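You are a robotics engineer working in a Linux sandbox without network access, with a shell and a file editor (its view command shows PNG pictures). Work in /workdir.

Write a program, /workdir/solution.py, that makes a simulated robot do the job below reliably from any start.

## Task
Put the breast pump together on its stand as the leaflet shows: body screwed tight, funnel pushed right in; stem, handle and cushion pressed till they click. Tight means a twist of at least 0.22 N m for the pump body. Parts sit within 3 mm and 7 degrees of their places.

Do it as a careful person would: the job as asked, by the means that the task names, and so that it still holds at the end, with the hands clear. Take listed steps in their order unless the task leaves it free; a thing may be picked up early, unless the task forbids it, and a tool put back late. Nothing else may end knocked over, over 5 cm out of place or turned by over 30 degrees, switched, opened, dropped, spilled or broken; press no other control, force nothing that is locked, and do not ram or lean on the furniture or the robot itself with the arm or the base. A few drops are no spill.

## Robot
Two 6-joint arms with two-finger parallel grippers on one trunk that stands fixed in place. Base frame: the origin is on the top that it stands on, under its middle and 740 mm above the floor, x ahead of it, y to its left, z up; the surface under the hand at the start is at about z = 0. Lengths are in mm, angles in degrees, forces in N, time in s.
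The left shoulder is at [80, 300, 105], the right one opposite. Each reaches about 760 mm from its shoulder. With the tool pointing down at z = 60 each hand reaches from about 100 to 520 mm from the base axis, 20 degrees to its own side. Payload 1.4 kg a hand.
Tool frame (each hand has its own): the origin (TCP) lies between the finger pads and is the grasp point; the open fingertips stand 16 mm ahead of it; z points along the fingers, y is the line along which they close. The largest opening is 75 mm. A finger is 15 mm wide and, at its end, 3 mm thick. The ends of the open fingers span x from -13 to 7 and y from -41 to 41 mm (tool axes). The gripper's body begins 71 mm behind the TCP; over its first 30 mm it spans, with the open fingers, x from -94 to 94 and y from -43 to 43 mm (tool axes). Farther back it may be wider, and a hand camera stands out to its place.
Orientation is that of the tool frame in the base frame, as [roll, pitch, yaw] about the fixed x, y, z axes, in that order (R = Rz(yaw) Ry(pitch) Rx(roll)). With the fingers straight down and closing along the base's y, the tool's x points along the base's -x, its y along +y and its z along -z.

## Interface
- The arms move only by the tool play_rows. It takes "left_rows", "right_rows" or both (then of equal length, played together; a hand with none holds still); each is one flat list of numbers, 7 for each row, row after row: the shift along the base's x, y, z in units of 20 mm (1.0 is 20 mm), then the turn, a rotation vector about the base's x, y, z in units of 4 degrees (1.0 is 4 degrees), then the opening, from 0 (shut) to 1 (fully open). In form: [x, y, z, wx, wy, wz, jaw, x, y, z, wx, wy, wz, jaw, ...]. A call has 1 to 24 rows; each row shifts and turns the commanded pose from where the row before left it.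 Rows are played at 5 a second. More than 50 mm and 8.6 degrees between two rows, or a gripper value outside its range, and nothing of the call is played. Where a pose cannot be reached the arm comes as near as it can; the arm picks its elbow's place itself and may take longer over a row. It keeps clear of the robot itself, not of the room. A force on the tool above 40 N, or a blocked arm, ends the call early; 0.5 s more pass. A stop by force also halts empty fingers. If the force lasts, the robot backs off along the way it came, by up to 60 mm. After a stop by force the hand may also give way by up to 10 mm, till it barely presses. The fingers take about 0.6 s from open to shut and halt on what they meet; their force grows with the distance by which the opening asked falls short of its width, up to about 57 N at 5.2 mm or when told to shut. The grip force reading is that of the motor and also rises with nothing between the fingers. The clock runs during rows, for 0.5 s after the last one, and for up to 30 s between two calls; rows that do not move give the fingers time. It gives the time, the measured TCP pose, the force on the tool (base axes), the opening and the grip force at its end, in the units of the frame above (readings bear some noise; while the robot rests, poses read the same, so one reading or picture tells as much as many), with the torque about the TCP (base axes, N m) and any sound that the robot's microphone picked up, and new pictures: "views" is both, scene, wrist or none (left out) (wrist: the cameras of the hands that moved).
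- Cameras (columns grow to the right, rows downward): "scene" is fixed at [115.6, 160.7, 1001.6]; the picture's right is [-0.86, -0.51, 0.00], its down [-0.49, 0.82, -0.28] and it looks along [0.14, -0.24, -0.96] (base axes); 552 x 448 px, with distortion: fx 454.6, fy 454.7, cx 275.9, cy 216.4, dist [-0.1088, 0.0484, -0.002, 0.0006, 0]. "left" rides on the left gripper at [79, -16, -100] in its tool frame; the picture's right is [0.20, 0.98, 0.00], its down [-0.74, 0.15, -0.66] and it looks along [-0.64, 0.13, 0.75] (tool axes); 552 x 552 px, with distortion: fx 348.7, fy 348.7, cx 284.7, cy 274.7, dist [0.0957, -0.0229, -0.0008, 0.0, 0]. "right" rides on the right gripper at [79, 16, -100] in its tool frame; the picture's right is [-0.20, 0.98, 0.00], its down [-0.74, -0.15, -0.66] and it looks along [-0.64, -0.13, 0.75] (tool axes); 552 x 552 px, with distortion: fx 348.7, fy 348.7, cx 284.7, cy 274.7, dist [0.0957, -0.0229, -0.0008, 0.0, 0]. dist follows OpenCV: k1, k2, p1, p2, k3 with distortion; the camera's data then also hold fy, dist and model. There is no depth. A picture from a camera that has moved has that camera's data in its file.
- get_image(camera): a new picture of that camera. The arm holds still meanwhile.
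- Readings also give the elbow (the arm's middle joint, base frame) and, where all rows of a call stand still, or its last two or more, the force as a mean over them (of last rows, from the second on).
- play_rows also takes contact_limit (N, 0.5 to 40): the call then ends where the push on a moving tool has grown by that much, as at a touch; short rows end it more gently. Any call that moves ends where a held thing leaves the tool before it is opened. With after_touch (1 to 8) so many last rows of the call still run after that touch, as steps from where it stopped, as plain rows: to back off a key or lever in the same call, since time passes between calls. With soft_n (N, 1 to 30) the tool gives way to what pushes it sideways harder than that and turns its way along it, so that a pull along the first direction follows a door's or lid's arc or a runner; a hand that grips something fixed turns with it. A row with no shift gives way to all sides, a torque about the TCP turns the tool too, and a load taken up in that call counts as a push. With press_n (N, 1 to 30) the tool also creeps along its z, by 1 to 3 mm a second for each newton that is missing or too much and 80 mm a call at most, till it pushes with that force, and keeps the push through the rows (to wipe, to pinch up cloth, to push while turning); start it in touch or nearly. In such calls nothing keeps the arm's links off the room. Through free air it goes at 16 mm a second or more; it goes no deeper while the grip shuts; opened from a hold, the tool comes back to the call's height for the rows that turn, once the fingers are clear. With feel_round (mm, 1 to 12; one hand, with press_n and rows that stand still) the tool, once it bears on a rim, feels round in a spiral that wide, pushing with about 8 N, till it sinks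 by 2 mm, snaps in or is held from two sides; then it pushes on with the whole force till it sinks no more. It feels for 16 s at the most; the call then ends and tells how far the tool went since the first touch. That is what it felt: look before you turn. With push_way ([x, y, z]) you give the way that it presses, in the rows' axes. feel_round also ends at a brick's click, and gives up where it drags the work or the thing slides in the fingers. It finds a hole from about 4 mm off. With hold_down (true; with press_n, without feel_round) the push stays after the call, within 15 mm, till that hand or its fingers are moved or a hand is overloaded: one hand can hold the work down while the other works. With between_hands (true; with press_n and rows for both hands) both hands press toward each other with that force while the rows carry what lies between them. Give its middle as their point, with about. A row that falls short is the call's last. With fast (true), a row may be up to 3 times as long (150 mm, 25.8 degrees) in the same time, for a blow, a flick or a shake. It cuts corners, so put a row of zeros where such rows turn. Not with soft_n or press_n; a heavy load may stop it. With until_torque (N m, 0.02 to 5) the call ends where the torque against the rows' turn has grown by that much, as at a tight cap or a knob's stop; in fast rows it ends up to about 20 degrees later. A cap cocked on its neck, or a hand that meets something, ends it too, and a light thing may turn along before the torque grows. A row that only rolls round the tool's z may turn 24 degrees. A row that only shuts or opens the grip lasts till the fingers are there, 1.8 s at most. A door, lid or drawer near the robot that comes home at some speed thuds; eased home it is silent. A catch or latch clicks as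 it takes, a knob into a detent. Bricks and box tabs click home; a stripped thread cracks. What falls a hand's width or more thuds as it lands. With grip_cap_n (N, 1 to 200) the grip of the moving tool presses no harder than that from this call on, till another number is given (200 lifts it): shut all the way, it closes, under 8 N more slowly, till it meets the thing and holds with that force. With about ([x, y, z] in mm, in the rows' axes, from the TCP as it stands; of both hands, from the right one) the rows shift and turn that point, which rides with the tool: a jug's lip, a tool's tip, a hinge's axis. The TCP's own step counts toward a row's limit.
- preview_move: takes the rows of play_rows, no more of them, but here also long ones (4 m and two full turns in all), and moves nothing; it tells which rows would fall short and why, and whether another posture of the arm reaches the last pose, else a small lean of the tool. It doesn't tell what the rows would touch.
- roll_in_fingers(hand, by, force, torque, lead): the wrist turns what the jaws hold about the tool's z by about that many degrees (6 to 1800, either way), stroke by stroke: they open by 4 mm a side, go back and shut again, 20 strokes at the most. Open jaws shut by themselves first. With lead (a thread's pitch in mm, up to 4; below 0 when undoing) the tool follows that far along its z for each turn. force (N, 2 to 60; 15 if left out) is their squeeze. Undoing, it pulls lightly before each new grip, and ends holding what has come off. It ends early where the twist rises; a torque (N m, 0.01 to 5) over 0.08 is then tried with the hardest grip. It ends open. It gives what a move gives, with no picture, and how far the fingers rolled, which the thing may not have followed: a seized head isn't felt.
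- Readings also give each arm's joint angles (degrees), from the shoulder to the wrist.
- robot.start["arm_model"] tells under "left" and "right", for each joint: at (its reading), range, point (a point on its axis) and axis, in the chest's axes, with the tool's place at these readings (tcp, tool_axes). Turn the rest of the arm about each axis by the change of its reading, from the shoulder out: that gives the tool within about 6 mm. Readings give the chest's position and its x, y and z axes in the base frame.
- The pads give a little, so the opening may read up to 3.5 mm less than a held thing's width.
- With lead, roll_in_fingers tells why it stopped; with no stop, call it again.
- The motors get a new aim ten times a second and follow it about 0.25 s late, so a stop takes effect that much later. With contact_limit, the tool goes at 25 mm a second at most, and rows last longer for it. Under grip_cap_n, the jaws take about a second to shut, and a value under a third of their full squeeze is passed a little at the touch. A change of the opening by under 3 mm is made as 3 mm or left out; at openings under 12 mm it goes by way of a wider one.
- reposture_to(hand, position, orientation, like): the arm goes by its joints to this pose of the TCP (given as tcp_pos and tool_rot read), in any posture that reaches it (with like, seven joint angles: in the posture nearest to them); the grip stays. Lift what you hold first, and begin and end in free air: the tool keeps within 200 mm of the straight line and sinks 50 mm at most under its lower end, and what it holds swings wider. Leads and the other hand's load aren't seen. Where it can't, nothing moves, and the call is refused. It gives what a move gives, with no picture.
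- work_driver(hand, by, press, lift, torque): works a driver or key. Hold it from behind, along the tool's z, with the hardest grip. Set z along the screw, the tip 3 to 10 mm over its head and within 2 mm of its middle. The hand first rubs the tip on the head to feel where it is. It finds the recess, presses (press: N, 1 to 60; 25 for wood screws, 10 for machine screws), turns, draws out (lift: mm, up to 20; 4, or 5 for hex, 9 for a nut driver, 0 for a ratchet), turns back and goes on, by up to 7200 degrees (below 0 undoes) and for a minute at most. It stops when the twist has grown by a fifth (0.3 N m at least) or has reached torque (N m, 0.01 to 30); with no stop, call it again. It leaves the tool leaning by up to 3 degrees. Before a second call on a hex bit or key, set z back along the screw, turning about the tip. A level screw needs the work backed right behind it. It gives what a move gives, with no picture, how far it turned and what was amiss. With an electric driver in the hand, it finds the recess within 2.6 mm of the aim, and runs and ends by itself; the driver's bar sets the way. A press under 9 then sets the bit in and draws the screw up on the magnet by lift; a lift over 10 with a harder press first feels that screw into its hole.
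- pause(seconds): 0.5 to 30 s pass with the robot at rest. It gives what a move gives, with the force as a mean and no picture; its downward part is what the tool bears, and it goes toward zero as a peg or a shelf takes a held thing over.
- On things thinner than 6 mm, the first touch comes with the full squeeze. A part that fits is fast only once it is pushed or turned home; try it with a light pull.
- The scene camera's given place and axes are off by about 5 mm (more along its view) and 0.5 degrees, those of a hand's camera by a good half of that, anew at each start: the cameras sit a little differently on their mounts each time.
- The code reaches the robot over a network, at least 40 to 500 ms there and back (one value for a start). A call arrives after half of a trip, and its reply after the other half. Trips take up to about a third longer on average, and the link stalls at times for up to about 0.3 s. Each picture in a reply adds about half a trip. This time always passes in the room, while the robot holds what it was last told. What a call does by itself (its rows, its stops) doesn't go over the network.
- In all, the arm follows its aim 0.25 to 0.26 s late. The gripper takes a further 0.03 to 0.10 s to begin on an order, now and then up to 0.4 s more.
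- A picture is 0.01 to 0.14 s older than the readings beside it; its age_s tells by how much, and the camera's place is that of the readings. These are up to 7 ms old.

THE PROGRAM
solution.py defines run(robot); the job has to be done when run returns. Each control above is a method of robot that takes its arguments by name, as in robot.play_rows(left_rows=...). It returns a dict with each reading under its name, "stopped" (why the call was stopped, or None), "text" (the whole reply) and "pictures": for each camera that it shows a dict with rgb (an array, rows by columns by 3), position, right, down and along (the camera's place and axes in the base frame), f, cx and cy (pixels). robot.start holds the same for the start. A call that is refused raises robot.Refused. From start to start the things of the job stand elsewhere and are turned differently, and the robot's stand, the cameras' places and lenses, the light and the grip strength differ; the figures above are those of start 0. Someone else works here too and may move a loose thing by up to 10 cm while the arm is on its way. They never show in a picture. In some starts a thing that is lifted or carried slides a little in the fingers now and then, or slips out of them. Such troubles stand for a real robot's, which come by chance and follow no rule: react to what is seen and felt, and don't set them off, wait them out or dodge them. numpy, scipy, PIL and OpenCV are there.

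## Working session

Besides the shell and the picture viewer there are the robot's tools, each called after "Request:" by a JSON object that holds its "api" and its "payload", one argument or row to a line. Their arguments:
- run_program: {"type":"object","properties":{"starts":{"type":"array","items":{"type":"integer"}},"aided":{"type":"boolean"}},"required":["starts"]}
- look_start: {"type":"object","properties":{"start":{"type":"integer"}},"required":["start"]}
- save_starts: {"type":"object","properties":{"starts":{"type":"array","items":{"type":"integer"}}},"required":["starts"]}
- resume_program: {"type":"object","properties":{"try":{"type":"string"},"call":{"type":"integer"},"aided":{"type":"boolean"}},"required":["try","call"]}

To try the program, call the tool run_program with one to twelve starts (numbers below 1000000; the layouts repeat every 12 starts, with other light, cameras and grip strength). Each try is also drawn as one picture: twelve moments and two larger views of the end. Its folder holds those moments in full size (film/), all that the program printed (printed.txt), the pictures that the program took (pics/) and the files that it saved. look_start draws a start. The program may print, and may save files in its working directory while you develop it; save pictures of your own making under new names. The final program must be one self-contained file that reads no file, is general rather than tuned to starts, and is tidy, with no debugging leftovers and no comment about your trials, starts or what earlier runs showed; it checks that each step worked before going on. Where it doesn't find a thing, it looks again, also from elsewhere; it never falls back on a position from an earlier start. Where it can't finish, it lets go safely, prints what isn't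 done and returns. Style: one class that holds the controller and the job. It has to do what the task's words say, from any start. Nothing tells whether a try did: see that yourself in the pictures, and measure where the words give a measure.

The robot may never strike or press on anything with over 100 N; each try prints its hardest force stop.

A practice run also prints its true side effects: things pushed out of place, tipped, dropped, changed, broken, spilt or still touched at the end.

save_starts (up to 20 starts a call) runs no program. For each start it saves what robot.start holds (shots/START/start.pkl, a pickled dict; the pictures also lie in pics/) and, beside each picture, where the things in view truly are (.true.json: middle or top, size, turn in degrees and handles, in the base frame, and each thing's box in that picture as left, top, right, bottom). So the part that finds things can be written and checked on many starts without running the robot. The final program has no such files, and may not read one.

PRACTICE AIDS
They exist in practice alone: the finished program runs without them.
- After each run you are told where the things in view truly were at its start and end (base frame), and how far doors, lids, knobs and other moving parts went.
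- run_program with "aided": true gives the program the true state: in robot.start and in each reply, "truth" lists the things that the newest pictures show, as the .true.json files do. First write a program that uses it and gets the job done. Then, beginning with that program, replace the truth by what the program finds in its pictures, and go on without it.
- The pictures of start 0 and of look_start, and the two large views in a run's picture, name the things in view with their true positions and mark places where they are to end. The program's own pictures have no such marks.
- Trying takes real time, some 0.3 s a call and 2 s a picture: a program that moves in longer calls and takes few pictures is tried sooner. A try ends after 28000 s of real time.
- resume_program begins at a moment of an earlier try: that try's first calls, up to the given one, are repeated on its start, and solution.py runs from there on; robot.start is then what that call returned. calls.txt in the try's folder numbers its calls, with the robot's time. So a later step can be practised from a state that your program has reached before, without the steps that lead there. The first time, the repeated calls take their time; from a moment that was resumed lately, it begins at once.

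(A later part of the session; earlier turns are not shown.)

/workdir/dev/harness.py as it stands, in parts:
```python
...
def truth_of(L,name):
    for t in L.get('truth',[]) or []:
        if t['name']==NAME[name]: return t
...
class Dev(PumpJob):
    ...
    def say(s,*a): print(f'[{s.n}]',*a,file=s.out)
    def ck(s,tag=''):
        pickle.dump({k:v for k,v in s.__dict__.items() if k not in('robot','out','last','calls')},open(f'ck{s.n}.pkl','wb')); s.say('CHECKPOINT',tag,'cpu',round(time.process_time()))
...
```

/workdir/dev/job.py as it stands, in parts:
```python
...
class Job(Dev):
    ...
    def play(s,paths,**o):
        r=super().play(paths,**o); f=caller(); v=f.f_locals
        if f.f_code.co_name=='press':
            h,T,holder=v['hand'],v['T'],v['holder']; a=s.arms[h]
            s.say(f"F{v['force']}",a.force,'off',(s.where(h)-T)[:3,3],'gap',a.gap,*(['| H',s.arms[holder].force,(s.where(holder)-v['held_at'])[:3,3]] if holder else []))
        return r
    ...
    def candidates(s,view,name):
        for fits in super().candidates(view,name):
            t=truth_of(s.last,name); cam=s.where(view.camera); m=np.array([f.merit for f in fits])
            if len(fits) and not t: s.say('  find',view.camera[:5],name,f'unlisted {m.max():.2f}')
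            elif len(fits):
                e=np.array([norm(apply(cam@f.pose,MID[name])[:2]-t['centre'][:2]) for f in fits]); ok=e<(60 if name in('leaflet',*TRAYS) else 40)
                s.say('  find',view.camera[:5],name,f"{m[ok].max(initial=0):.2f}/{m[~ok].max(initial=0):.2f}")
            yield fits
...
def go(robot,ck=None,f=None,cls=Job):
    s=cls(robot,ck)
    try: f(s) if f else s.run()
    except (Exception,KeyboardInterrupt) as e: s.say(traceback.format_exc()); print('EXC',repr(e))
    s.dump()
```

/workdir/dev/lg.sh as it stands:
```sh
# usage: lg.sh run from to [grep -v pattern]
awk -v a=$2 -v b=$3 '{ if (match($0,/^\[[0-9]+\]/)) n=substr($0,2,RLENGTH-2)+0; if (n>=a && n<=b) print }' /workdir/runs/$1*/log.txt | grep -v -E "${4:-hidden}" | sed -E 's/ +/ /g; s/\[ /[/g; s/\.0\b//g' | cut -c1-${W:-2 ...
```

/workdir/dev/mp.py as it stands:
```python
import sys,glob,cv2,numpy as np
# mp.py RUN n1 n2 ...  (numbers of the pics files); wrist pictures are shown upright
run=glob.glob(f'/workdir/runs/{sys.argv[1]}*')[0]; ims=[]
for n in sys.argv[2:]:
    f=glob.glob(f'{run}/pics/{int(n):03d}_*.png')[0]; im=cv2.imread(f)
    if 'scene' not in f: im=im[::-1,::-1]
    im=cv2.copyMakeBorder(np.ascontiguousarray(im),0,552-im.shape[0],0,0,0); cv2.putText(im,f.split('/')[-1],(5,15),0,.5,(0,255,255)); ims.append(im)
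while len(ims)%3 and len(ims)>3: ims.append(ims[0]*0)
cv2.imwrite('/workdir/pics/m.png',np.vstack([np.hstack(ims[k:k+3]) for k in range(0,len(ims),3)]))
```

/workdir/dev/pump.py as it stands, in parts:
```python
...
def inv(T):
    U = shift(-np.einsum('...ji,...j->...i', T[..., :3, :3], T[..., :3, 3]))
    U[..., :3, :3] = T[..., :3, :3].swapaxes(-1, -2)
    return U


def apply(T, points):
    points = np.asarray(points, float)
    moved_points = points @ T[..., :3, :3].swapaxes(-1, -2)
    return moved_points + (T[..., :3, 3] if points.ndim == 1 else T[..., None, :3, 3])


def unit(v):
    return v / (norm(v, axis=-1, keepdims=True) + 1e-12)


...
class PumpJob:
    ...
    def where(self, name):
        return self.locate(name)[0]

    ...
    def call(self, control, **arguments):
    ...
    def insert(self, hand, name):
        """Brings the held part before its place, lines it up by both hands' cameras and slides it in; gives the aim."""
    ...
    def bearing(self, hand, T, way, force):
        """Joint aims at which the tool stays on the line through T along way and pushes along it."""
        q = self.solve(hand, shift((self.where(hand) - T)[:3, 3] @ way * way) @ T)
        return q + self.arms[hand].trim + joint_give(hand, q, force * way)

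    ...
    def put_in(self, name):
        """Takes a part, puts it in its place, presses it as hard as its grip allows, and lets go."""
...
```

```bash
cd /workdir; W=190 sh dev/lg.sh 052_start77 424 545 'scene|stand|tray'
```

```text
[424] CHECKPOINT mount funnel cpu 57
[428] right cushion q0.82 s0.92 sur9 [-0.6 0.3 -0.3 3.1 2.4 2.7] d199 r0.4 e[-8.7 2.7 -0.1] t0
[428] GRASP cushion right cost 1 lean 0 
[430] right cushion q0.77 s0.87 sur6 [-0.3 -0.3 -0. -1.2 -0.2 2.1] d173 r-2.3 e[-5.6 -0.7 0.7] t0
[433] right cushion q0.80 s0.87 sur6 [-0.4 0.2 0. -1.6 -0.2 0.9] d146 r-1.3 e[-5.1 -0.5 0.6] t0
[436] gap 54.5
[438] right cushion q0.67 s0.90 sur1 [3.5 0.2 1.8 0.2 2. -2.1] d141 r2.3 e[-4.7 0.2 1.8] t0
[440] right body q0.71 s0.31 sur1 [-0.1 -0.2 -0. 1. 0.7 0.1] d248 r0.5 e[0.4 -2.4 -0.6] t0
[440] right funnel q0.58 s0.50 sur1 [0.3 -0.2 0. -0.1 -0.1 0.7] d188 r-0.8 e[1.1 -1.5 0.3] t55
[440] right cushion q0.62 s0.90 sur1 [-0.3 0.8 0.5 -0.2 -0.3 0.4] d143 r-0.4 e[2. -0.5 -0.7] t52
[442] left body q0.54 s0.46 sur2 [-0.2 0.5 -0.2 1.1 -0.4 -0. ] d230 r0.2 e[0.2 -2.2 -0.6] t0
[442] left funnel q0.56 s0.82 sur5 [0.9 1.2 0. -0.4 0.2 0.5] d216 r0.6 e[1.4 -1. 0.2] t55
[442] left cushion q0.42 s0.83 sur3 [-0.8 -0.6 0. -0. -1. -0.2] d217 r0.3 e[1.8 -0.7 -0.6] t52
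[442] left cushion q0.47 s0.82 sur2 [-2.8 -1.9 0.2 0.9 -2.4 -0.2] d217 r1.2 e[1.8 -0.7 -0.6] t52
[446] right body q0.67 s0.35 sur3 [-0.2 -0.4 -0. 0.7 1. 0.2] d236 r0 e[0.6 -1.6 -0.5] t0
[446] right funnel q0.62 s0.44 sur2 [0.1 -0.6 0.2 -0.3 -0.3 0.3] d177 r-0.5 e[0.9 -1.3 0.4] t55
[446] right cushion q0.57 s0.90 sur1 [0.1 0.7 0.3 -0.2 -0. 0.2] d143 r-0.2 e[0.7 0.3 -0.6] t53
[447] left body q0.55 s0.46 sur1 [-0.1 0.5 -0.1 -0.3 -0.5 -0.1] d230 r0.4 e[0.4 -1.5 -0.4] t0
[447] left funnel q0.33 s0.73 sur2 [0. 0.9 -0. -0.1 -0.1 -0.1] d216 r0.6 e[0.8 -1.2 0.4] t55
[447] left funnel q0.62 s0.73 sur6 [-0.8 -1.3 -0.2 -2.1 0.4 -0.9] d216 r-3.1 e[0.8 -1.2 0.4] t55
[447] left cushion q0.40 s0.68 sur2 [-0.7 -0.2 -0. 0.1 0.1 -0.6] d215 r-0.2 e[0.8 0.3 -0.5] t53
[447] left cushion q0.51 s0.68 sur0 [-2. 1.3 -0.1 -0.1 0.2 -1.6] d215 r-0.4 e[0.8 0.3 -0.5] t53
[452] right body q0.70 s0.41 sur2 [-0.2 0. -0.1 1.7 -0. -0.5] d228 r1.7 e[0.5 -1.4 -0.4] t0
[452] right funnel q0.63 s0.39 sur3 [0.1 1.1 -0. 0.6 -1. 0.8] d171 r-1 e[0.4 0.8 0.8] t55
[452] right cushion q0.59 s0.90 sur7 [1.6 -0.6 0.7 -0.4 -0.3 1.6] d144 r-1.9 e[2.5 1.8 -0.9] t54
[453] left body q0.56 s0.43 sur1 [-0. 0.5 -0.1 -0.1 -0.7 -0.1] d230 r0.6 e[-0. -1.5 -0.5] t0
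[453] left funnel q0.55 s0.66 sur2 [-0.1 0.6 -0. -1.2 0.2 -0.3] d216 r-0.7 e[1. -0.2 0.1] t55
[453] left cushion q0.52 s0.58 sur0 [-0.4 0.1 -0.1 -0.2 -0.1 0.3] d211 r-0.2 e[2.5 1.6 -0.9] t54
[453] in cushion 8 [2.2 8.8 0.7] F [-1. -0.9 0.5] gap 45.4
[453] GRASP handle left cost 1.4 lean 56 
[455] left handle q0.49 s0.53 sur11 [-0.1 -0.5 0. 2.7 1.1 1.1] d127 r-3.1 e[1.3 -0.6 -0.4] t0
[458] left handle q0.38 s0.70 sur11 [1.3 -0.5 -0.2 1.2 0.6 1.4] d121 r-1.4 e[1.5 -0.5 -0.3] t0
[458] left handle q0.43 s0.69 sur25 [-0. -0.7 1.9 4.8 1.6 0.7] d121 r-5.3 e[1.5 -0.5 -0.3] t0
[458] left handle q0.44 s0.69 sur1 [-0. -0.8 2.1 5.2 1.7 0.7] d121 r-5.7 e[1.5 -0.5 -0.3] t0
[460] gap 48.7
[462] F4 [-0.6 -2.1 -0.9] off [0.5 0.5 -0.2] gap 45.4 | H [3.2 0.4 3.2] [-1.2 -1.6 -0.1]
[463] F4 [-2.4 -1.8 0.1] off [0.7 2.2 -0.1] gap 45.4 | H [2.5 1. 3. ] [-1.3 -1.7 -0.2]
[464] F4 [0.2 -1.3 3.2] off [0.5 2.9 -0.4] gap 45.4 | H [1.2 0.4 0.9] [-1.4 -1.7 -0.3]
[465] F8 [-0.2 -2.5 4.2] off [0.8 3.9 -0.8] gap 45.4 | H [4.1 2.9 3.9] [-2. -1.9 -1.2]
[471] right funnel q0.36 s0.25 sur0 [-0.2 0.2 -0.3 0.8 0.5 -0.3] d173 r0.6 e[2.2 2. 0.1] t58
[471] right funnel q0.36 s0.24 sur0 [-0.2 0.5 -0.2 0.4 0.4 -0.3] d173 r0.7 e[2.2 2. 0.1] t58
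[471] right funnel q0.46 s0.24 sur1 [0.9 -0.3 -0.5 1.1 7.8 -10.7] d173 r12.8 e[2.2 2. 0.1] t58
[471] right cushion q0.35 s0.91 sur3 [-0.4 1.1 0.1 2.2 -2.9 -3.6] d155 r1.2 e[12.1 13.2 4.8] t30
[471] right cushion q0.35 s0.91 sur1 [-0.4 0.7 0.5 2.4 -2.9 -3.5] d155 r1.1 e[12.1 13.2 4.8] t30
[471] right cushion q0.35 s0.90 sur1 [-0.5 0.8 0.6 2.4 -2.9 -3.5] d155 r1.1 e[12.1 13.2 4.8] t30
[475] F4 [0.7 -3.4 2.9] off [-0. 0.1 -0.1] gap 32.9 | H [4. 1.4 3.4] [-0.8 -0.6 -0.2]
[476] F4 [0.9 -3. 2.2] off [-0. 0.2 0. ] gap 32.9 | H [4.6 1.2 3.9] [-0.8 -0.7 -0.2]
[477] F4 [-0.2 -3.6 3.8] off [-0. 0.2 0.1] gap 32.9 | H [3.9 1.7 4.9] [-0.9 -0.7 -0.2]
[478] F8 [-3. -3.6 3.9] off [0.5 0.1 -0.1] gap 32.9 | H [6.2 2.2 5.9] [-2.3 -1.4 -0.3]
[479] F12 [-3.1 -6.4 7.4] off [0.2 0.8 -0.4] gap 32.9 | H [6.5 5.6 6.6] [-2.7 -1.8 -0.5]
[480] F16 [-4.2 -9.6 8.3] off [0.2 1. -0.9] gap 32.6 | H [5.1 6.6 9.7] [-2.9 -2.1 -1.1]
[481] F19 [-6.7 -8.7 5.6] off [0.5 1.4 -3.1] gap 32.6 | H [6.9 6.9 9.4] [-3.5 -2.5 -0.8]
[482] F22 [-6.4 -12. 11.8] off [1.1 1.8 -4.2] gap 32.4 | H [2.8 12.1 6.6] [-3.6 -3.4 -1.4]
[483] F24 [-8.5 -13.7 10.4] off [1.4 2.4 -3.9] gap 32.4 | H [7.2 10. 10.9] [-3.5 -3.2 -1.6]
[484] F26 [-8. -15.2 13.7] off [1.4 3.4 -4.2] gap 32.4 | H [3.7 13.8 9.1] [-3.4 -3.3 -1.8]
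[485] F28 [-14.6 -18.5 15.1] off [1.7 3.9 -4.3] gap 32.4 | H [8. 15.6 11.7] [-3.3 -3.5 -1.9]
[486] F30 [-12.4 -17.8 12.3] off [1.7 4.8 -5.1] gap 32.2 | H [7.7 15. 12.7] [-3.3 -3.7 -3.4]
[487] F32 [-11.9 -19.4 16.9] off [1.7 5.9 -5.2] gap 32.2 | H [8.8 15.9 14.9] [-3.2 -3.2 -3.8]
[488] F34 [-13.9 -22.6 20.1] off [2.2 6.3 -5.3] gap 32.2 | H [7. 17.8 13.7] [-3.3 -3.1 -3.8]
[494] right funnel q0.52 s0.47 sur2 [1.6 0.2 0.2 -0.8 -1.6 2.2] d181 r-3.4 e[3.2 -0. 0.1] t58
[494] right cushion q0.33 s1.00 sur2 [-2.5 -0.6 -0.1 -0.7 -3.2 -3.2] d161 r1 e[8.8 5.8 2.7] t29
[494] right cushion q0.33 s1.00 sur1 [-2.6 -0.7 -0.9 -0.7 -3.3 -3.1] d161 r0.9 e[8.8 5.8 2.7] t29
[494] right cushion q0.40 s0.64 sur1 [1.4 -5.4 -1.3 0.1 3.3 -9.4] d161 r9.2 e[8.8 5.8 2.7] t29
[494] PLACE cushion [False] [1.7 -0.9 0.6] true [338, -116, 177] z[147, 207] t29 y-16 err [8.8 5.8 2.7] t55.5 y-45
[496] right funnel q0.46 s0.38 sur3 [-0.6 -0.7 0. -0.5 0.6 -0.4] d219 r0 e[0.4 -1.5 -0.8] t58
[496] right funnel q0.41 s0.32 sur0 [1.5 0.7 -0. 0.1 0. -0. ] d219 r0.3 e[0.4 -1.5 -0.8] t58
[496] right funnel q0.45 s0.30 sur0 [2.5 -0.5 -1.1 2.1 1.1 -1.1] d219 r1.7 e[0.4 -1.5 -0.8] t58
[496] right cushion q0.40 s0.82 sur6 [-2.8 -3.5 -0.2 7. -8.1 -3.4] d200 r5.7 e[9. 6.6 3. ] t29
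[496] right cushion q0.41 s0.82 sur5 [-2.9 -4.2 -0.2 7.3 -8.2 -3.4] d200 r5.7 e[9. 6.6 3. ] t29
[496] right cushion q0.40 s0.82 sur3 [-2.2 -5.2 -0.6 7.8 -7.9 -3.4] d200 r5.8 e[9. 6.6 3. ] t29
[496] PLACE cushion [False, True] [8.7 -2.1 3.2] true [338, -116, 177] z[147, 207] t29 y-16 err [9.2 2.3 -5. ] t52.8 y-48
[498] left funnel q0.56 s0.56 sur4 [0.9 -0.1 0. -0.8 1.6 -0.4] d190 r-0.7 e[1. -0.4 -0.6] t58
[498] left cushion q0.52 s0.68 sur10 [4.8 -0.5 0.1 -4.7 8. -3.9] d199 r-4.3 e[9.4 2.5 -4.9] t29
[498] PLACE cushion [False, True, True] [3.8 -5.8 3.3] true [338, -116, 177] z[147, 207] t29 y-16 err [13.5 8.5 -1.1] t57 y-48
[498] TROUBLE the cushion is not home [('mount', 1904)]
[502] right funnel hidden
[502] right cushion hidden
[502] PLACE cushion [None] [3.8 -5.8 3.3] true [338, -116, 177] z[147, 207] t29 y-16 err [13.5 8.5 -1.1] t57 y-48
[504] right funnel q0.48 s0.47 sur0 [-0.3 -0.1 -0. 0.2 0.3 -0. ] d214 r0 e[1.3 -0. -0.5] t58
[504] right funnel q0.48 s0.47 sur0 [-0.4 -0.2 0. 0.2 0.1 0.1] d214 r-0.1 e[1.3 -0. -0.5] t58
[504] right funnel q0.40 s0.85 sur1 [-1.3 -3.2 -1.6 2.9 -1.5 4.5] d214 r-4 e[1.3 -0. -0.5] t58
[504] right cushion q0.42 s0.82 sur11 [-1. -9.5 1.1 7. -6.5 3.7] d201 r-1.4 e[13.6 8.6 -1.1] t29
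[504] right cushion q0.46 s0.78 sur8 [-1.9 -11.5 0.3 7.9 -7. 3.4] d201 r-0.9 e[13.6 8.6 -1.1] t29
[504] right cushion q0.47 s0.78 sur3 [-1. -13. -3. 8.5 -6.7 3.6] d201 r-0.9 e[13.6 8.6 -1.1] t29
[504] PLACE cushion [None, True] [9.4 -2.7 9.3] true [338, -116, 177] z[147, 207] t29 y-16 err [11.4 2.2 -5. ] t56.6 y-53
[506] left funnel q0.60 s0.53 sur1 [0.6 0. 0. -0.4 0.2 0.3] d230 r-0.3 e[1.4 0. -0.4] t58
[506] left cushion q0.81 s0.47 sur2 [-0.6 2.9 0.7 0.4 3.5 -1.3] d240 r1.5 e[11.4 2.2 -5. ] t29
[506] PLACE cushion [None, True, True] [8.9 -3.6 6.7] true [338, -116, 177] z[147, 207] t29 y-16 err [14.4 2.9 -3.1] t56.6 y-50
[510] right funnel q0.64 s0.39 sur4 [1. -0.1 -0. -0.6 -0.1 0.7] d172 r-1.2 e[1.3 -0.1 -0.4] t58
[510] right cushion q0.37 s0.95 sur1 [-1.4 0.2 -0.1 -0.7 -2.7 0.5] d155 r-1.9 e[7.9 7.1 2.9] t29
[510] right cushion q0.38 s0.95 sur1 [-1.8 -0.5 -0.8 -0.4 -3.3 1.1] d155 r-2.6 e[7.9 7.1 2.9] t29
[510] right cushion q0.38 s0.94 sur0 [-2. -0.6 -1. -0.3 -3.5 1.2] d155 r-2.8 e[7.9 7.1 2.9] t29
[512] GRASP handle left cost 1.4 lean 56 
[514] left handle q0.41 s0.54 sur34 [-0.5 0.4 -0.9 5. -1.4 1.4] d127 r-3.7 e[-2.2 0.6 -0.1] t0
[514] left handle q0.49 s0.54 sur14 [0.9 0.4 -2.9 3.6 -1.6 0.6] d127 r-1.9 e[-2.2 0.6 -0.1] t0
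[517] left handle q0.40 s0.69 sur13 [-1.2 1.2 0.5 2.8 0.5 1.2] d121 r-2.7 e[0.2 0.2 -0.1] t0
[517] left handle q0.41 s0.69 sur9 [-1.3 1.3 0.5 2.8 0.5 1.2] d121 r-2.8 e[0.2 0.2 -0.1] t0
[517] left handle q0.41 s0.69 sur1 [-1.2 1.3 0.6 3. 0.6 1.2] d121 r-3 e[0.2 0.2 -0.1] t0
[519] gap 48.7
[521] F4 [-1.8 -1.9 0.7] off [1. 0.1 -0.5] gap 32.9 | H [3.6 -1.5 1.5] [-1.4 -0.9 -0.5]
[522] F4 [-2.4 -1.8 1.7] off [0.8 0.6 -0.7] gap 32.9 | H [4.5 -0.8 2.8] [-1.4 -0.9 -0.5]
[523] F4 [-2.8 -0.9 1.1] off [0.8 0.6 -0.7] gap 32.9 | H [2.5 -0.3 2.2] [-1.4 -0.9 -0.5]
[524] F8 [-2.4 -2.9 2.7] off [0.9 1.4 -1.2] gap 32.6 | H [2.8 2.8 3.8] [-1.7 -1.7 -1.6]
[525] F12 [-5.4 -5.3 4.4] off [1.6 2.5 -1.2] gap 32.4 | H [3.6 2.5 5. ] [-1.7 -2.2 -2. ]
[526] F16 [-4.8 -7.6 8.4] off [1.6 4. -2.3] gap 32.2 | H [5.8 5.8 6.5] [-2.9 -2.6 -2. ]
[527] F19 [-5. -9.8 7.8] off [2. 4.7 -3.9] gap 32.2 | H [6.6 6.6 6.7] [-3.7 -2.8 -2.2]
[528] F22 [-9.7 -12.4 11.4] off [2.6 5.5 -4.6] gap 31.9 | H [6.5 9.3 7.6] [-3.9 -3. -2.6]
[529] F24 [-9.9 -14.8 13.2] off [3.1 5.9 -4.6] gap 31.9 | H [7.7 10.4 11.6] [-3.9 -3.3 -2.7]
[530] F26 [-13.7 -17.8 14.6] off [3.3 6.6 -4.6] gap 31.7 | H [7.1 11.1 10.4] [-4. -3.3 -2.7]
[531] F28 [-12.4 -19.4 16.6] off [3.1 7.4 -4.6] gap 31.4 | H [7.3 12.5 10.4] [-4.2 -3.5 -2.8]
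[532] F30 [-13. -17.1 16. ] off [2.5 7.9 -4.9] gap 31 | H [6. 13.3 10.3] [-4.3 -3.7 -3.1]
[533] F32 [-15.8 -21.6 16.3] off [2.6 8.8 -4.9] gap 31 | H [4.9 15.3 9.1] [-4.4 -3.9 -3.4]
[534] F34 [-16.3 -24.3 19.2] off [2.6 9.3 -5. ] gap 31 | H [7.5 15.6 14.5] [-4.5 -3.9 -3.6]
[540] right funnel q0.58 s0.40 sur5 [1.2 -1.1 0.6 -1.6 -0.1 0.6] d180 r-1.2 e[2.7 -1.8 -0.3] t58
[540] right cushion q0.37 s0.99 sur2 [-3.8 -1. 1.7 0.4 -4.1 1.4] d161 r-2.8 e[8.6 7.6 2.8] t46
[540] right cushion q0.38 s0.99 sur1 [-3.8 -1.2 1.9 0.5 -4.5 2.2] d161 r-3.7 e[8.6 7.6 2.8] t46
[540] right cushion q0.37 s0.99 sur1 [-3.8 -1.1 2.1 0.5 -4.6 2.3] d161 r-3.8 e[8.6 7.6 2.8] t46
[540] PLACE cushion [False] [0. -0. 0.1] true [335, -115, 177] z[143, 212] t46 y-18 err [8.6 7.6 2.8] t56 y-45
[542] right funnel q0.51 s0.36 sur2 [-0.4 -0.5 0. -0.6 0.7 -0.6] d220 r0.3 e[0.3 -0.6 -0.4] t58
[542] right cushion q0.49 s0.99 sur9 [-7.5 0. -1. 2.5 -10.4 8. ] d200 r-6 e[9.1 8.6 3.1] t46
[542] PLACE cushion [False, True] [8.4 6.2 7.2] true [335, -115, 177] z[143, 212] t46 y-18 err [3.6 -0. -0.6] t49.1 y-46
[544] left funnel q0.61 s0.60 sur5 [1.3 0.1 0.1 -0.4 1.1 -0.8] d234 r-0.4 e[0.6 0.2 -0.2] t58
[544] left cushion q0.63 s0.60 sur3 [-3.9 3.2 -0.2 -3.1 -2.8 2.7] d240 r-1.7 e[3.6 0. -0.7] t46
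[544] PLACE cushion [False, True, True] [9.3 9.7 11.3] true [335, -115, 177] z[143, 212] t46 y-18 err [0.8 -2.1 0.3] t47.1 y-44
[544] TROUBLE the cushion is not home [('mount', 1904)]
```

```bash
cd /workdir; for s in 69 70 71 72 74 75 76 77 78; do echo "== $s"; L=runs/052_start$s/log.txt; n=$(grep "CHECKPOINT mount funnel" $L | sed -E 's/\[([0-9]+)\].*/\1/'); W=130 sh dev/lg.sh 052_start$s $n 9999 | awk '/in cushion/{f=1} f' | grep -E "in cushion|\] F[0-9]|snap|thud|TROUBLE|right cushion|left cushion" | awk 'NR<=5 || /snap|thud|TROUBLE/ || (/cushion q/ && c++<1)' | head -9 | sed -E 's/\| H.*//'; done
```

```text
== 69
[474] in cushion 8 [0.6 8.5 0.4] F [-1. -0.3 0.5] gap 43.5
[485] F4 [0.1 0.7 1.3] off [1.6 1.2 0.4] gap 43.5 
[486] F4 [-1.7 -2. 2.9] off [1.5 1.6 0. ] gap 43.5 
[487] F4 [-1.6 -2. 2.4] off [1.5 1.6 0. ] gap 43.5 
[488] F8 [-2.3 -2.8 4.1] off [2.4 2. -0.4] gap 43.5 
[494] right cushion q0.54 s0.92 sur5 [1.9 1. 0. 1.2 -4.1 5. ] d157 r-7 e[3.8 0. -1.1] t57
[501] ! play_rows None ['heard: snap']
== 70
[480] in cushion 8 [1.5 9.6 0.2] F [-3.5 -4.6 -2.1] gap 45.2
[489] F4 [0.8 -0.7 1.1] off [0.3 -0.4 -0.8] gap 45.2 
[490] F4 [0.3 0.3 1.9] off [0.8 -0.7 -2.2] gap 45.2 
[491] F4 [-1.7 -0.3 0. ] off [0.6 -0.2 -2.7] gap 45.2 
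[492] F8 [-0.4 -1. 2.1] off [2.2 1. -3.4] gap 45.2 
[498] right cushion q0.60 s0.92 sur3 [0.1 2. 0. 1.7 -2.8 3.3] d155 r-4.9 e[0.6 4.1 -0.7] t58
[509] ! play_rows None ['heard: snap']
== 71
[483] in cushion 8 [0.3 7.7 0.3] F [-1.7 -3. -1.1] gap 43.9
[492] F4 [-0.9 -1.5 1.4] off [-0.3 1.2 -0.4] gap 43.9 
[493] F4 [-3.3 -4.6 0.6] off [-0.2 1.4 -0.5] gap 43.9 
[494] F4 [-3. -5.1 0.1] off [-0.1 1.6 -0.4] gap 43.9 
[495] F8 [-2. -5.9 1.2] off [1.2 2.7 -1.4] gap 43.9 
[501] right cushion q0.59 s0.92 sur4 [-0.1 0.9 -0.1 1.3 -4.9 3.5] d159 r-6 e[4.5 2.9 -0.5] t58
[511] ! play_rows None ['heard: snap']
== 72
[475] in cushion 8 [3.1 8.2 0.4] F [-2.8 -0.7 -1.7] gap 42.2
[488] F4 [-3.5 -0.4 -0.3] off [0.2 0.1 -0.5] gap 42.2 
[489] F4 [-3.5 -0.6 -1.1] off [0.3 0.2 -0.5] gap 42.2 
[490] F4 [0.3 -1.2 2.6] off [0.3 0.3 -1. ] gap 42.2 
[491] F8 [-3. -3.2 2.5] off [0.3 0.6 -1.3] gap 42.2 
[497] right cushion q0.60 s0.92 sur4 [0.7 0.7 0.1 1. -4.4 4.6] d156 r-6.5 e[5.5 1.1 1.1] t58
[508] ! play_rows None ['heard: snap']
== 74
[456] in cushion 8 [0.3 7.6 0.3] F [-0.3 -2.5 0.1] gap 42.5
[467] F4 [1.2 -2.2 1.3] off [0.4 2. 0.4] gap 42.5 
[468] F4 [-2.5 -2.6 1.5] off [1.6 2.2 -0.1] gap 42.5 
[469] F4 [-2.2 -4.3 2.5] off [1.7 2.2 -0.1] gap 42.5 
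[470] F8 [-4.2 -4.5 1.5] off [3. 3.1 -0.7] gap 42.5 
[476] right cushion q0.63 s0.93 sur3 [1.2 -0. 0.1 1.9 -2.7 3.6] d157 r-5 e[2.6 3.5 -0.6] t58
[485] ! play_rows None ['heard: snap']
== 75
[493] in cushion 8 [1.3 9.1 0.2] F [-0.2 -0.4 1.4] gap 43.2
[503] F4 [0.8 -0.7 1. ] off [1.1 0.6 -0.4] gap 43.2 
[504] F4 [0.2 -1.6 0.4] off [0.6 1.4 -0.4] gap 43.4 
[505] F4 [0.3 -0.6 -0.1] off [1.2 1.7 -0.6] gap 43.2 
[506] F8 [0.4 -2.6 2.6] off [1.4 2.2 -1.6] gap 43.4 
[512] right cushion q0.56 s0.92 sur6 [0.7 0.2 0.1 -2. -4. 6. ] d157 r-7.5 e[5.2 1.9 -0.8] t58
[522] ! play_rows None ['heard: snap']
== 76
[441] in cushion 8 [1. 7.4 0.2] F [-0.4 -0.8 -0.1] gap 44.5
[451] F4 [-0.3 0.1 0.1] off [-0.6 0.3 -0.3] gap 44.5 
[452] F4 [1.5 -0.2 0.5] off [-0.8 -0.2 -1.5] gap 44.5 
[453] F4 [0.2 -0.8 -0.8] off [-0.4 0.1 -1.9] gap 44.1 
[454] F8 [-0.8 -2.2 0. ] off [-0.1 1.3 -2. ] gap 44.5 
[456] ! play_rows None ['heard: thud']
[457] TROUBLE the cushion has got away [('mount', 1897), ('put_in', 1863), ('let_go', 1520), ('lose', 920)]
[468] right cushion q0.73 s1.00 sur17 [-0.4 -1.1 0.9 -3.5 -2.1 2.9] d170 r-5.1 e[-1.1 -0. 1.6] t47
[526] ! play_rows None ['heard: snap']
== 77
[453] in cushion 8 [2.2 8.8 0.7] F [-1. -0.9 0.5] gap 45.4
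[462] F4 [-0.6 -2.1 -0.9] off [0.5 0.5 -0.2] gap 45.4 
[463] F4 [-2.4 -1.8 0.1] off [0.7 2.2 -0.1] gap 45.4 
[464] F4 [0.2 -1.3 3.2] off [0.5 2.9 -0.4] gap 45.4 
[465] F8 [-0.2 -2.5 4.2] off [0.8 3.9 -0.8] gap 45.4 
[471] right cushion q0.35 s0.91 sur3 [-0.4 1.1 0.1 2.2 -2.9 -3.6] d155 r1.2 e[12.1 13.2 4.8] t30
[498] TROUBLE the cushion is not home [('mount', 1904)]
[544] TROUBLE the cushion is not home [('mount', 1904)]
[589] TROUBLE the cushion is not home [('mount', 1904)]
== 78
[471] in cushion 8 [2.2 7.7 1.3] F [0.1 2.3 2.4] gap 43.2
[479] F4 [-0.9 3.4 2.7] off [-0.1 -0.7 -0.5] gap 43.2 
[480] F4 [-1.2 5.5 4.2] off [0.1 -1.1 -0.4] gap 43.2 
[481] F4 [-2.2 5. 3.8] off [0.1 -1.1 -0.4] gap 43.2 
[482] F8 [-2.2 2.8 4.8] off [1. -1.6 -0.2] gap 43.2 
[488] left cushion q0.60 s0.90 sur3 [-3. -0.4 0. -1.8 1.7 3.3] d153 r-2.4 e[-3.6 -9.4 -0.1] t58
[498] ! play_rows None ['heard: snap']
```

```bash
cd /workdir; ls runs/052_start77/pics | grep png | tail -42 | head -16 | tr '\n' ' '; python3 dev/mp.py 052_start79 46 47 52 53 2>&1 | tail -1; ls runs/052_start79/film
```

```text
498_left.png 500_left.png 503_left.png 516_right.png 540_right.png 542_right.png 544_left.png 548_scene.png 549_right.png 551_right.png 553_left.png 557_right.png 561_left.png 564_left.png 588_right.png 590_right.png 00_0s.png
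01_37s.png
02_72s.png
03_97s.png
04_145s.png
05_200s.png
06_266s.png
07_366s.png
08_482s.png
09_555s.png
10_651s.png
11_722s.png
```

```bash
cd /workdir; cat dev/harness.py | cut -c1-220; python3 dev/mp.py 052_start77 $(ls runs/052_start77/pics | grep png | awk -F_ '$1>=405 && $1<=440 {print $1+0}' | head -6)
```

```text
import sys, pickle, time, os, traceback
sys.path.insert(0,'/workdir/dev')
import pump
from pump import *
np.set_printoptions(precision=1,suppress=True,linewidth=200)
NAME={'stand':'pump stand','bottle':'milk collecting bottle','body':'pump body','valve':'duckbill valve','diaphragm':'pump diaphragm','stem':'pull stem','funnel':'pump funnel','cushion':'funnel cushion','handle':'pump ha
MID={'stand':(0,0,12),'bottle':(0,0,48),'body':(-10.8,0,47),'valve':(0,0,18.5),'diaphragm':(0,0,15),'stem':(0,0,16.5),'funnel':(0,0,35),'cushion':(0,0,14.5),'handle':(22.5,0,-30),'grey tray':(0,0,15.5),'blue tray':(0,0,5
def truth_of(L,name):
    for t in L.get('truth',[]) or []:
        if t['name']==NAME[name]: return t
def truepose(t,name):
    c=np.array(t['centre'],float); c[2]=t['foot_top_z'][0]+t['size'][2]/2
    return shift(c)@rz(t['yaw'])@shift(-np.array(MID[name]))
def draw(view,items,size=300,pad=15):
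    ls=[outline(view,s,C,cv,step=1.5) for s,C,cv in items]
    px=np.concatenate([l.pixels for l in ls])
    if not len(px): return np.zeros((50,50,3),np.uint8)
    lo=np.maximum(px.min(0)-pad,0).astype(int); hi=(px.max(0)+pad).astype(int)
    crop=view.rgb[lo[1]:hi[1],lo[0]:hi[0]]; z=size/max(crop.shape[:2])
    im=cv2.resize(crop,None,fx=z,fy=z,interpolation=cv2.INTER_CUBIC)
    for j,l in enumerate(ls):
        for p in ((l.pixels-lo+.5)*z-.5).round().astype(int):
            if 0<=p[1]<im.shape[0] and 0<=p[0]<im.shape[1]: im[p[1],p[0]]=[(255,0,0),(0,0,255),(0,200,0)][j%3]
    return np.ascontiguousarray(im[::-1,::-1]) if view.rgb.shape[0]==552 else im
def tile(ims,path,width=1500):
    rows=[[]]; w=0
    for im in ims:
        if w+im.shape[1]>width and rows[-1]: rows.append([]); w=0
        rows[-1].append(im); w+=im.shape[1]
    W=max(sum(i.shape[1] for i in r) for r in rows); out=np.zeros((sum(max(i.shape[0] for i in r) for r in rows),W,3),np.uint8); y=0
    for r in rows:
        x=0
        for i in r: out[y:y+i.shape[0],x:x+i.shape[1]]=i; x+=i.shape[1]
        y+=max(i.shape[0] for i in r)
    cv2.imwrite(path,out[...,::-1])
_mv=pump.make_view
def make_view(p):
    v=_mv(p); v.rgb=np.asarray(p['rgb']); return v
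pump.make_view=make_view
class Dev(PumpJob):
    verbose=False
    def __init__(s,robot,ck=None):
        s.n=0; s.last=robot.start; s.out=open('log.txt','w',buffering=1); s.calls=[('start',{},s.strip(robot.start))]; s.truth={}
        s.note(robot.start); os.makedirs('fits',exist_ok=True)
        if ck: s.__dict__.update(pickle.load(open(ck,'rb'))); s.robot=robot
        else: super().__init__(robot)
    def strip(s,L): return {k:({c:{a:b for a,b in p.items() if a!='rgb'} for c,p in v.items()} if k=='pictures' else v) for k,v in L.items()}
    def note(s,L):
        for n in NAME:
            t=truth_of(L,n)
            if t: s.truth[n]=t
    def say(s,*a): print(f'[{s.n}]',*a,file=s.out)
    def ck(s,tag=''):
        pickle.dump({k:v for k,v in s.__dict__.items() if k not in('robot','out','last','calls')},open(f'ck{s.n}.pkl','wb')); s.say('CHECKPOINT',tag,'cpu',round(time.process_time()))
    def dump(s): pickle.dump(s.calls,open('calls.pkl','wb'))
    def call(s,control,**a):
        s.n+=1; L=s.last=super().call(control,**a); s.calls.append((control,a,s.strip(L))); s.note(L)
        extra=[l for l in L['text'].split('\n') if l.strip() and not l.startswith(('time','left_','right_','chest','left joints','right joints','stops so far'))] if control!='get_image' else []
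        if extra or L['stopped']: s.say('  !',control,L['stopped'],extra)
        return L
    def tr(s,name):
        t=truth_of(s.last,name)
        if not t: return ''
        T=s.where(name); return f"true {t['centre']} z{t['foot_top_z']} t{t['tilt']} y{t['yaw']:.0f} err {apply(T,MID[name])-t['centre']} t{angle_between(T[:3,2],UP):.1f} y{heading(T[:3,0]):.0f}"
    def brief(s,name):
        t=truth_of(s.last,name)
        return f"e{apply(s.where(name),MID[name])-t['centre']} t{t['tilt']}" if t else ''
    def fit(s,view,name,*a,**k):
        C=s.relative(name,view.camera)[0]; f=super().fit(view,name,*a,**k)
        if f is None: s.say('   ',view.camera[:5],name,'hidden'); return f
        m=SKINS[name].mean(0); d0,d1=norm(apply(C,m)),norm(apply(f.pose,m))
        s.say('   ',view.camera[:5],name,f'q{f.quality:.2f} s{f.shown:.2f} sur{f.surprise:.0f}',to_vector(inv(C)@f.pose),f'd{d0:.0f} r{d1-d0:.1f}',s.brief(name))
        im=draw(view,[(s.shape(name),f.pose,s.cover(view,name))]); cv2.putText(im,f'{s.n} {name[:5]} {f.quality:.2f}',(2,12),0,.45,(255,255,0)); cv2.imwrite(f'fits/{s.n:03d}_{name.replace(" ","")}.png',im[...,::-1])
        return f
    def take_in(s,view,name,fit):
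        super().take_in(view,name,fit); t=s.tr(name)
        if t and s.verbose: s.say('        ',t)
    def seed(s):
        for n,t in s.truth.items():
            loose=(.15,.15,5 if n in('body','handle','grey tray','blue tray','leaflet') else .5,4,4,.5)
            s.put(n,None,truepose(t,n),scatter(loose))
```

View /workdir/pics/m.png

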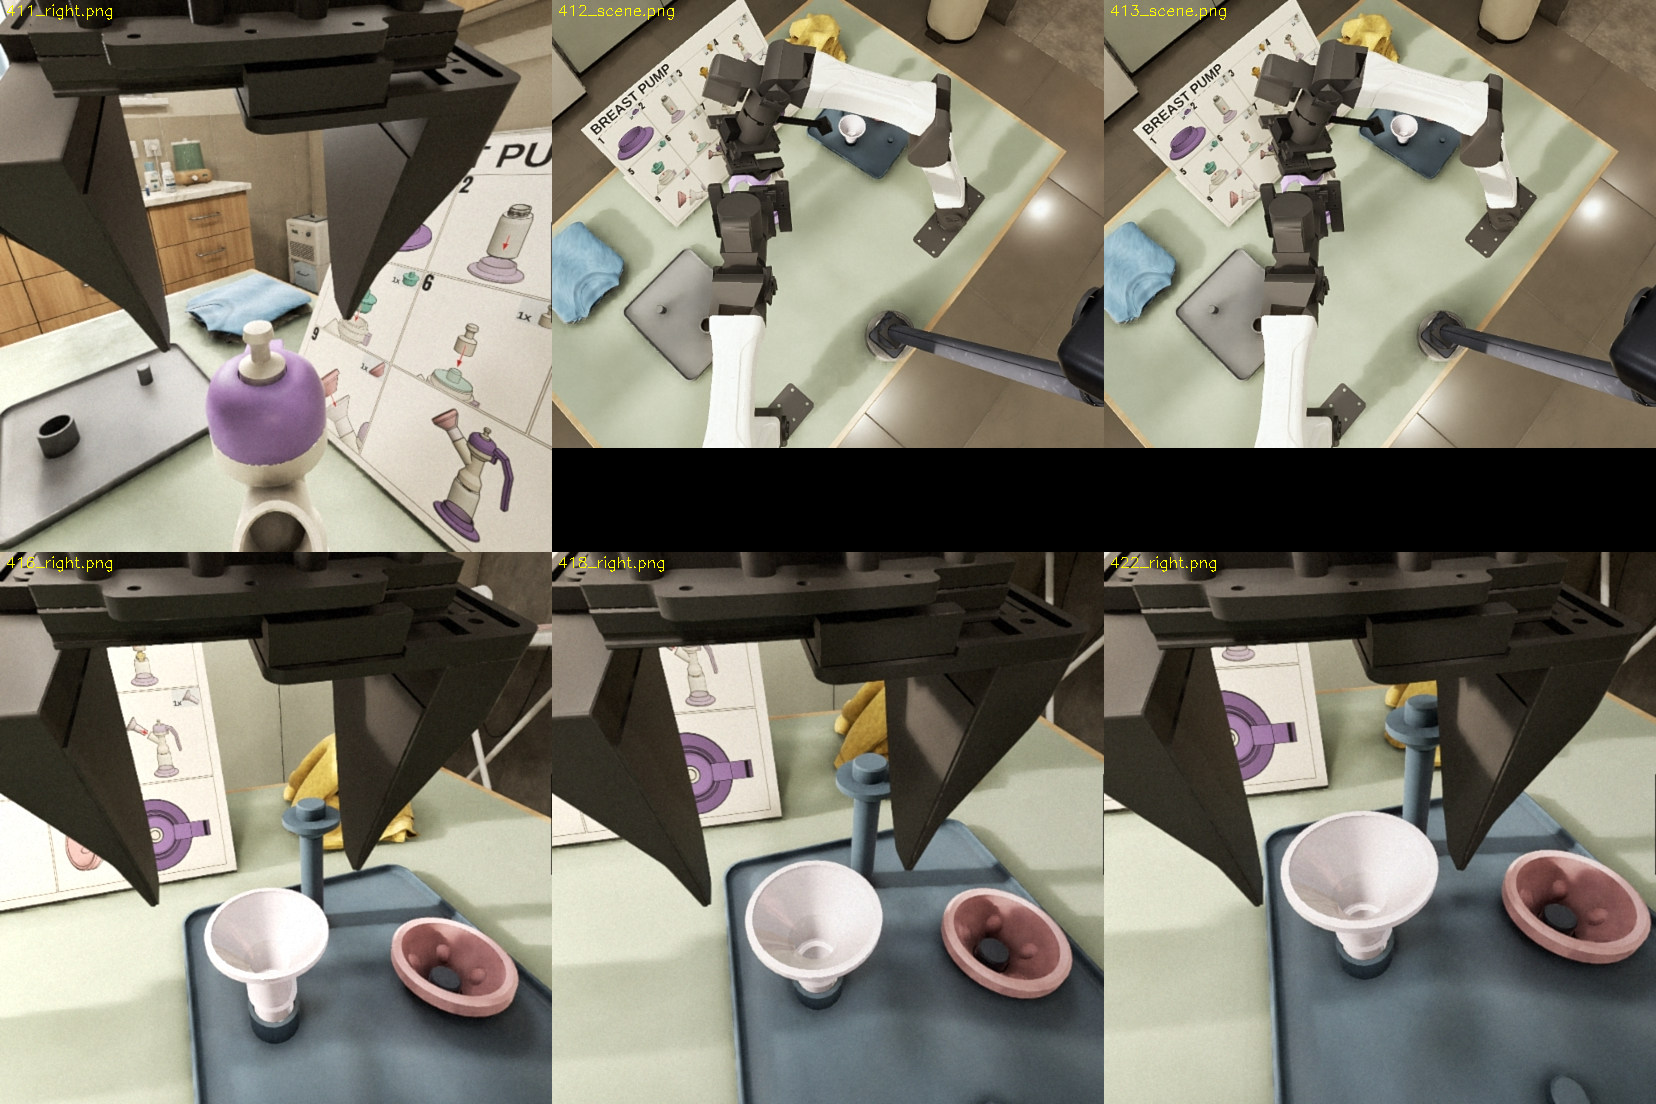

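```bash
cd /workdir; cat > solution.py <<'X'
import sys; sys.path.insert(0,'/workdir/dev')
from job import *
def rel(s,tag,cam='left'):
    s.call('get_image',camera=cam)
    c,f=truth_of(s.last,'cushion'),truth_of(s.last,'funnel')
    if not(c and f): s.say('REL',tag,'unlisted'); return
    ax=s.where('funnel')[:3,2]; d=np.array(c['centre'],float)-f['centre']; hand=s.hnd
    G=inv(s.where('funnel'))@s.where(hand)
    s.say('REL',tag,f'along {d@ax-29:.1f} across {norm(d-(d@ax)*ax):.1f} tilt',c['tilt'],f['tilt'],'size',c['size'],'gap',s.arms[hand].gap,'tip z',round(apply(G,(0,0,15.5))[2],1),'F',s.arms[hand].force,s.heard)
class E(Job):
    def press_home(s,hand,name,push,ahead):
        s.hnd=hand; rel(s,'before',hand); super().press_home(hand,name,push,ahead); rel(s,'pressed',hand); s.ck('pressed')
    def let_go(s,hand,onto,way_out):
        way=-unit(way_out); T=s.where(hand)
        for gap in (47,50,53,56,59,62):
            s.arms[hand].opening=gap
            s.play({hand:[s.bearing(hand,T,way,4)]*3}); s.play({hand:[s.bearing(hand,T,way,4)]*2}); rel(s,f'open{gap}',hand)
        super().let_go(hand,onto,way_out); rel(s,'free',hand)
def f(s): s.put_in('cushion')
def run(robot): go(robot, ck='/workdir/runs/052_start77/ck424.pkl', f=f, cls=E)
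X
```

```text
(no output)
```

Request:
{"api": "resume_program", "payload": {
  "try": "052_start77",
  "call": 424,
  "aided": true
}}

```text
start 77: the program ran to its end; ended at 847 s after 65 calls; force stops 0; side effects: pump handle is still touched; picture: runs/053_start77/film.png
truly, at the start (base frame, mm): pump stand middle [390.0, -48.0, 12.0], turned -74.0 degrees; milk collecting bottle middle [405.0, 180.0, 52.0], turned -90.0 degrees; duckbill valve middle [291.0, 150.0, 23.0], turned 12.0 degrees; pump diaphragm middle [314.0, -174.0, 15.0], turned -55.0 degrees; pump funnel middle [357.0, -300.0, 39.0], turned -84.0 degrees; pump body middle [395.0, 285.0, 51.0], turned -90.0 degrees; pull stem middle [286.0, -364.0, 21.0], turned -84.0 degrees; pump handle middle [427.0, -365.0, 56.0], turned -84.0 degrees; funnel cushion middle [354.0, -403.0, 19.0], turned -84.0 degrees; blue drying tray middle [357.0, -352.0, 53.0], turned -84.0 degrees; grey drying tray middle [350.0, 240.0, 16.0], turned -90.0 degrees; folded blue t-shirt middle [594.0, 344.0, 30.0], turned 91.0 degrees; folded grey t-shirt middle [598.0, 351.0, 10.0], turned 89.0 degrees; yellow whale t-shirt middle [604.0, -447.0, 33.0], its own corners (two of the hem, then the upper outer ends) [[692.0, -412.0, 13.0], [610.0, -407.0, 2.0], [527.0, -379.0, 4.0], [639.0, -539.0, 1.0]], the middle of its top edge [523.0, -485.0, 6.0], 21% lying open; breast pump leaflet middle [607.0, -82.0, 133.0], turned -90.0 degrees
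truly, at the end (base frame, mm): pump stand middle [389.0, -46.0, 12.0], turned -77.0 degrees; milk collecting bottle middle [389.0, -46.0, 53.0], turned 114.0 degrees; pump funnel middle [360.0, -90.0, 164.0], turned -57.0 degrees; pump body middle [383.0, -55.0, 136.0], turned 56.0 degrees; pull stem middle [389.0, -47.0, 202.0], turned -42.0 degrees; pump handle middle [402.0, -29.0, 145.0], turned 54.0 degrees; funnel cushion middle [339.0, -116.0, 178.0], turned -39.0 degrees; breast pump leaflet middle [607.0, -82.0, 133.0], turned -90.0 degrees; blue drying tray middle [358.0, -354.0, 53.0], turned -84.0 degrees; grey drying tray middle [350.0, 240.0, 16.0], turned -90.0 degrees
```

```bash
cd /workdir; grep -E "REL|\] F[0-9]|in cushion|CHECK|  !" runs/053_start77/log.txt | cut -c1-200; ls runs/053_start77/pics | grep png | tr '\n' ' '
```

```text
[452] in cushion 8 [0.3 8.6 0.4] F [ 0.3 -0.1  2.4] gap 45.1
[453] REL before along 9.9 across 1.6 tilt 54 55 size [59.0, 59.0, 29.0] gap 45.1 tip z 80.1 F [ 0.3 -0.1  2.4] 
[463] F4 [-0.8 -1.  -0.3] off [ 0.5  0.9 -0.3] gap 45.1 | H [ 1.9 -0.4  1.9] [-2.  -1.6 -0.6]
[464] F4 [-1.3 -0.7 -0.1] off [ 0.7  2.1 -0.7] gap 45.1 | H [2.3 0.7 1.3] [-2.  -1.6 -0.7]
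[465] F4 [ 0.1 -1.  -1.2] off [ 0.7  2.1 -0.7] gap 45.1 | H [2.9 0.3 0.9] [-2.  -1.6 -0.7]
[466] F8 [-2.2 -2.4  1.9] off [ 1.5  3.  -0.9] gap 45.1 | H [4.1 1.5 3.8] [-2.9 -2.4 -1.2]
[468] REL pressed along 0.2 across 3.9 tilt 55 55 size [59.0, 59.0, 29.0] gap 45.1 tip z 71.4 F [ 2.2 -0.9  1.9] 
[468] CHECKPOINT pressed cpu 9
[471] REL open47 along 0.9 across 3.2 tilt 56 57 size [59.0, 59.0, 29.0] gap 53.0 tip z 70.9 F [ 0.6 -1.   2.1] 
[474] REL open50 along 0.9 across 3.2 tilt 56 57 size [59.0, 59.0, 29.0] gap 53.3 tip z 70.9 F [ 0.5 -0.7  2.2] 
[477] REL open53 along 0.3 across 3.1 tilt 57 58 size [59.0, 59.0, 29.0] gap 53.3 tip z 70.7 F [-1.  -1.1  0.2] 
[480] REL open56 along 6.1 across 7.7 tilt 57 58 size [59.0, 59.0, 29.0] gap 56.4 tip z 70.4 F [-1.2 -0.9 -0.3] 
[483] REL open59 along 6.7 across 7.4 tilt 52 56 size [59.0, 59.0, 29.0] gap 59.5 tip z 70.3 F [-0.2 -0.2  0.6] 
[486] REL open62 along 6.3 across 6.5 tilt 48 56 size [59.0, 59.0, 29.0] gap 62.4 tip z 70.1 F [ 2.3 -1.   0.7] 
[489] REL free along 6.3 across 8.3 tilt 51 57 size [59.0, 59.0, 29.0] gap 74.9 tip z 100.1 F [-2.4  0.5 -2.4] 
475_scene.png 478_right.png 480_right.png 483_right.png 489_right.png 491_right.png 493_left.png 498_right.png 499_left.png 503_right.png 504_left.png 505_right.png 507_left.png 510_left.png 520_right.png 523_right.png 526_right.png 530_right.png 533_right.png 536_right.png 539_right.png 542_right.png 
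```

```bash
cd /workdir; tail -3 runs/053_start77/calls.txt | cut -c1-150; sed -n 466,470p runs/053_start77/calls.txt | cut -c1-150; python3 dev/mp.py 053_start77 520 523 530 533 539 542
```

```text
487 844.4 s play_rows
488 846.2 s play_rows
489 846.5 s get_image
466 818.5 s play_rows
467 820.3 s play_rows
468 820.6 s get_image
469 822.9 s play_rows
470 824.3 s play_rows
```

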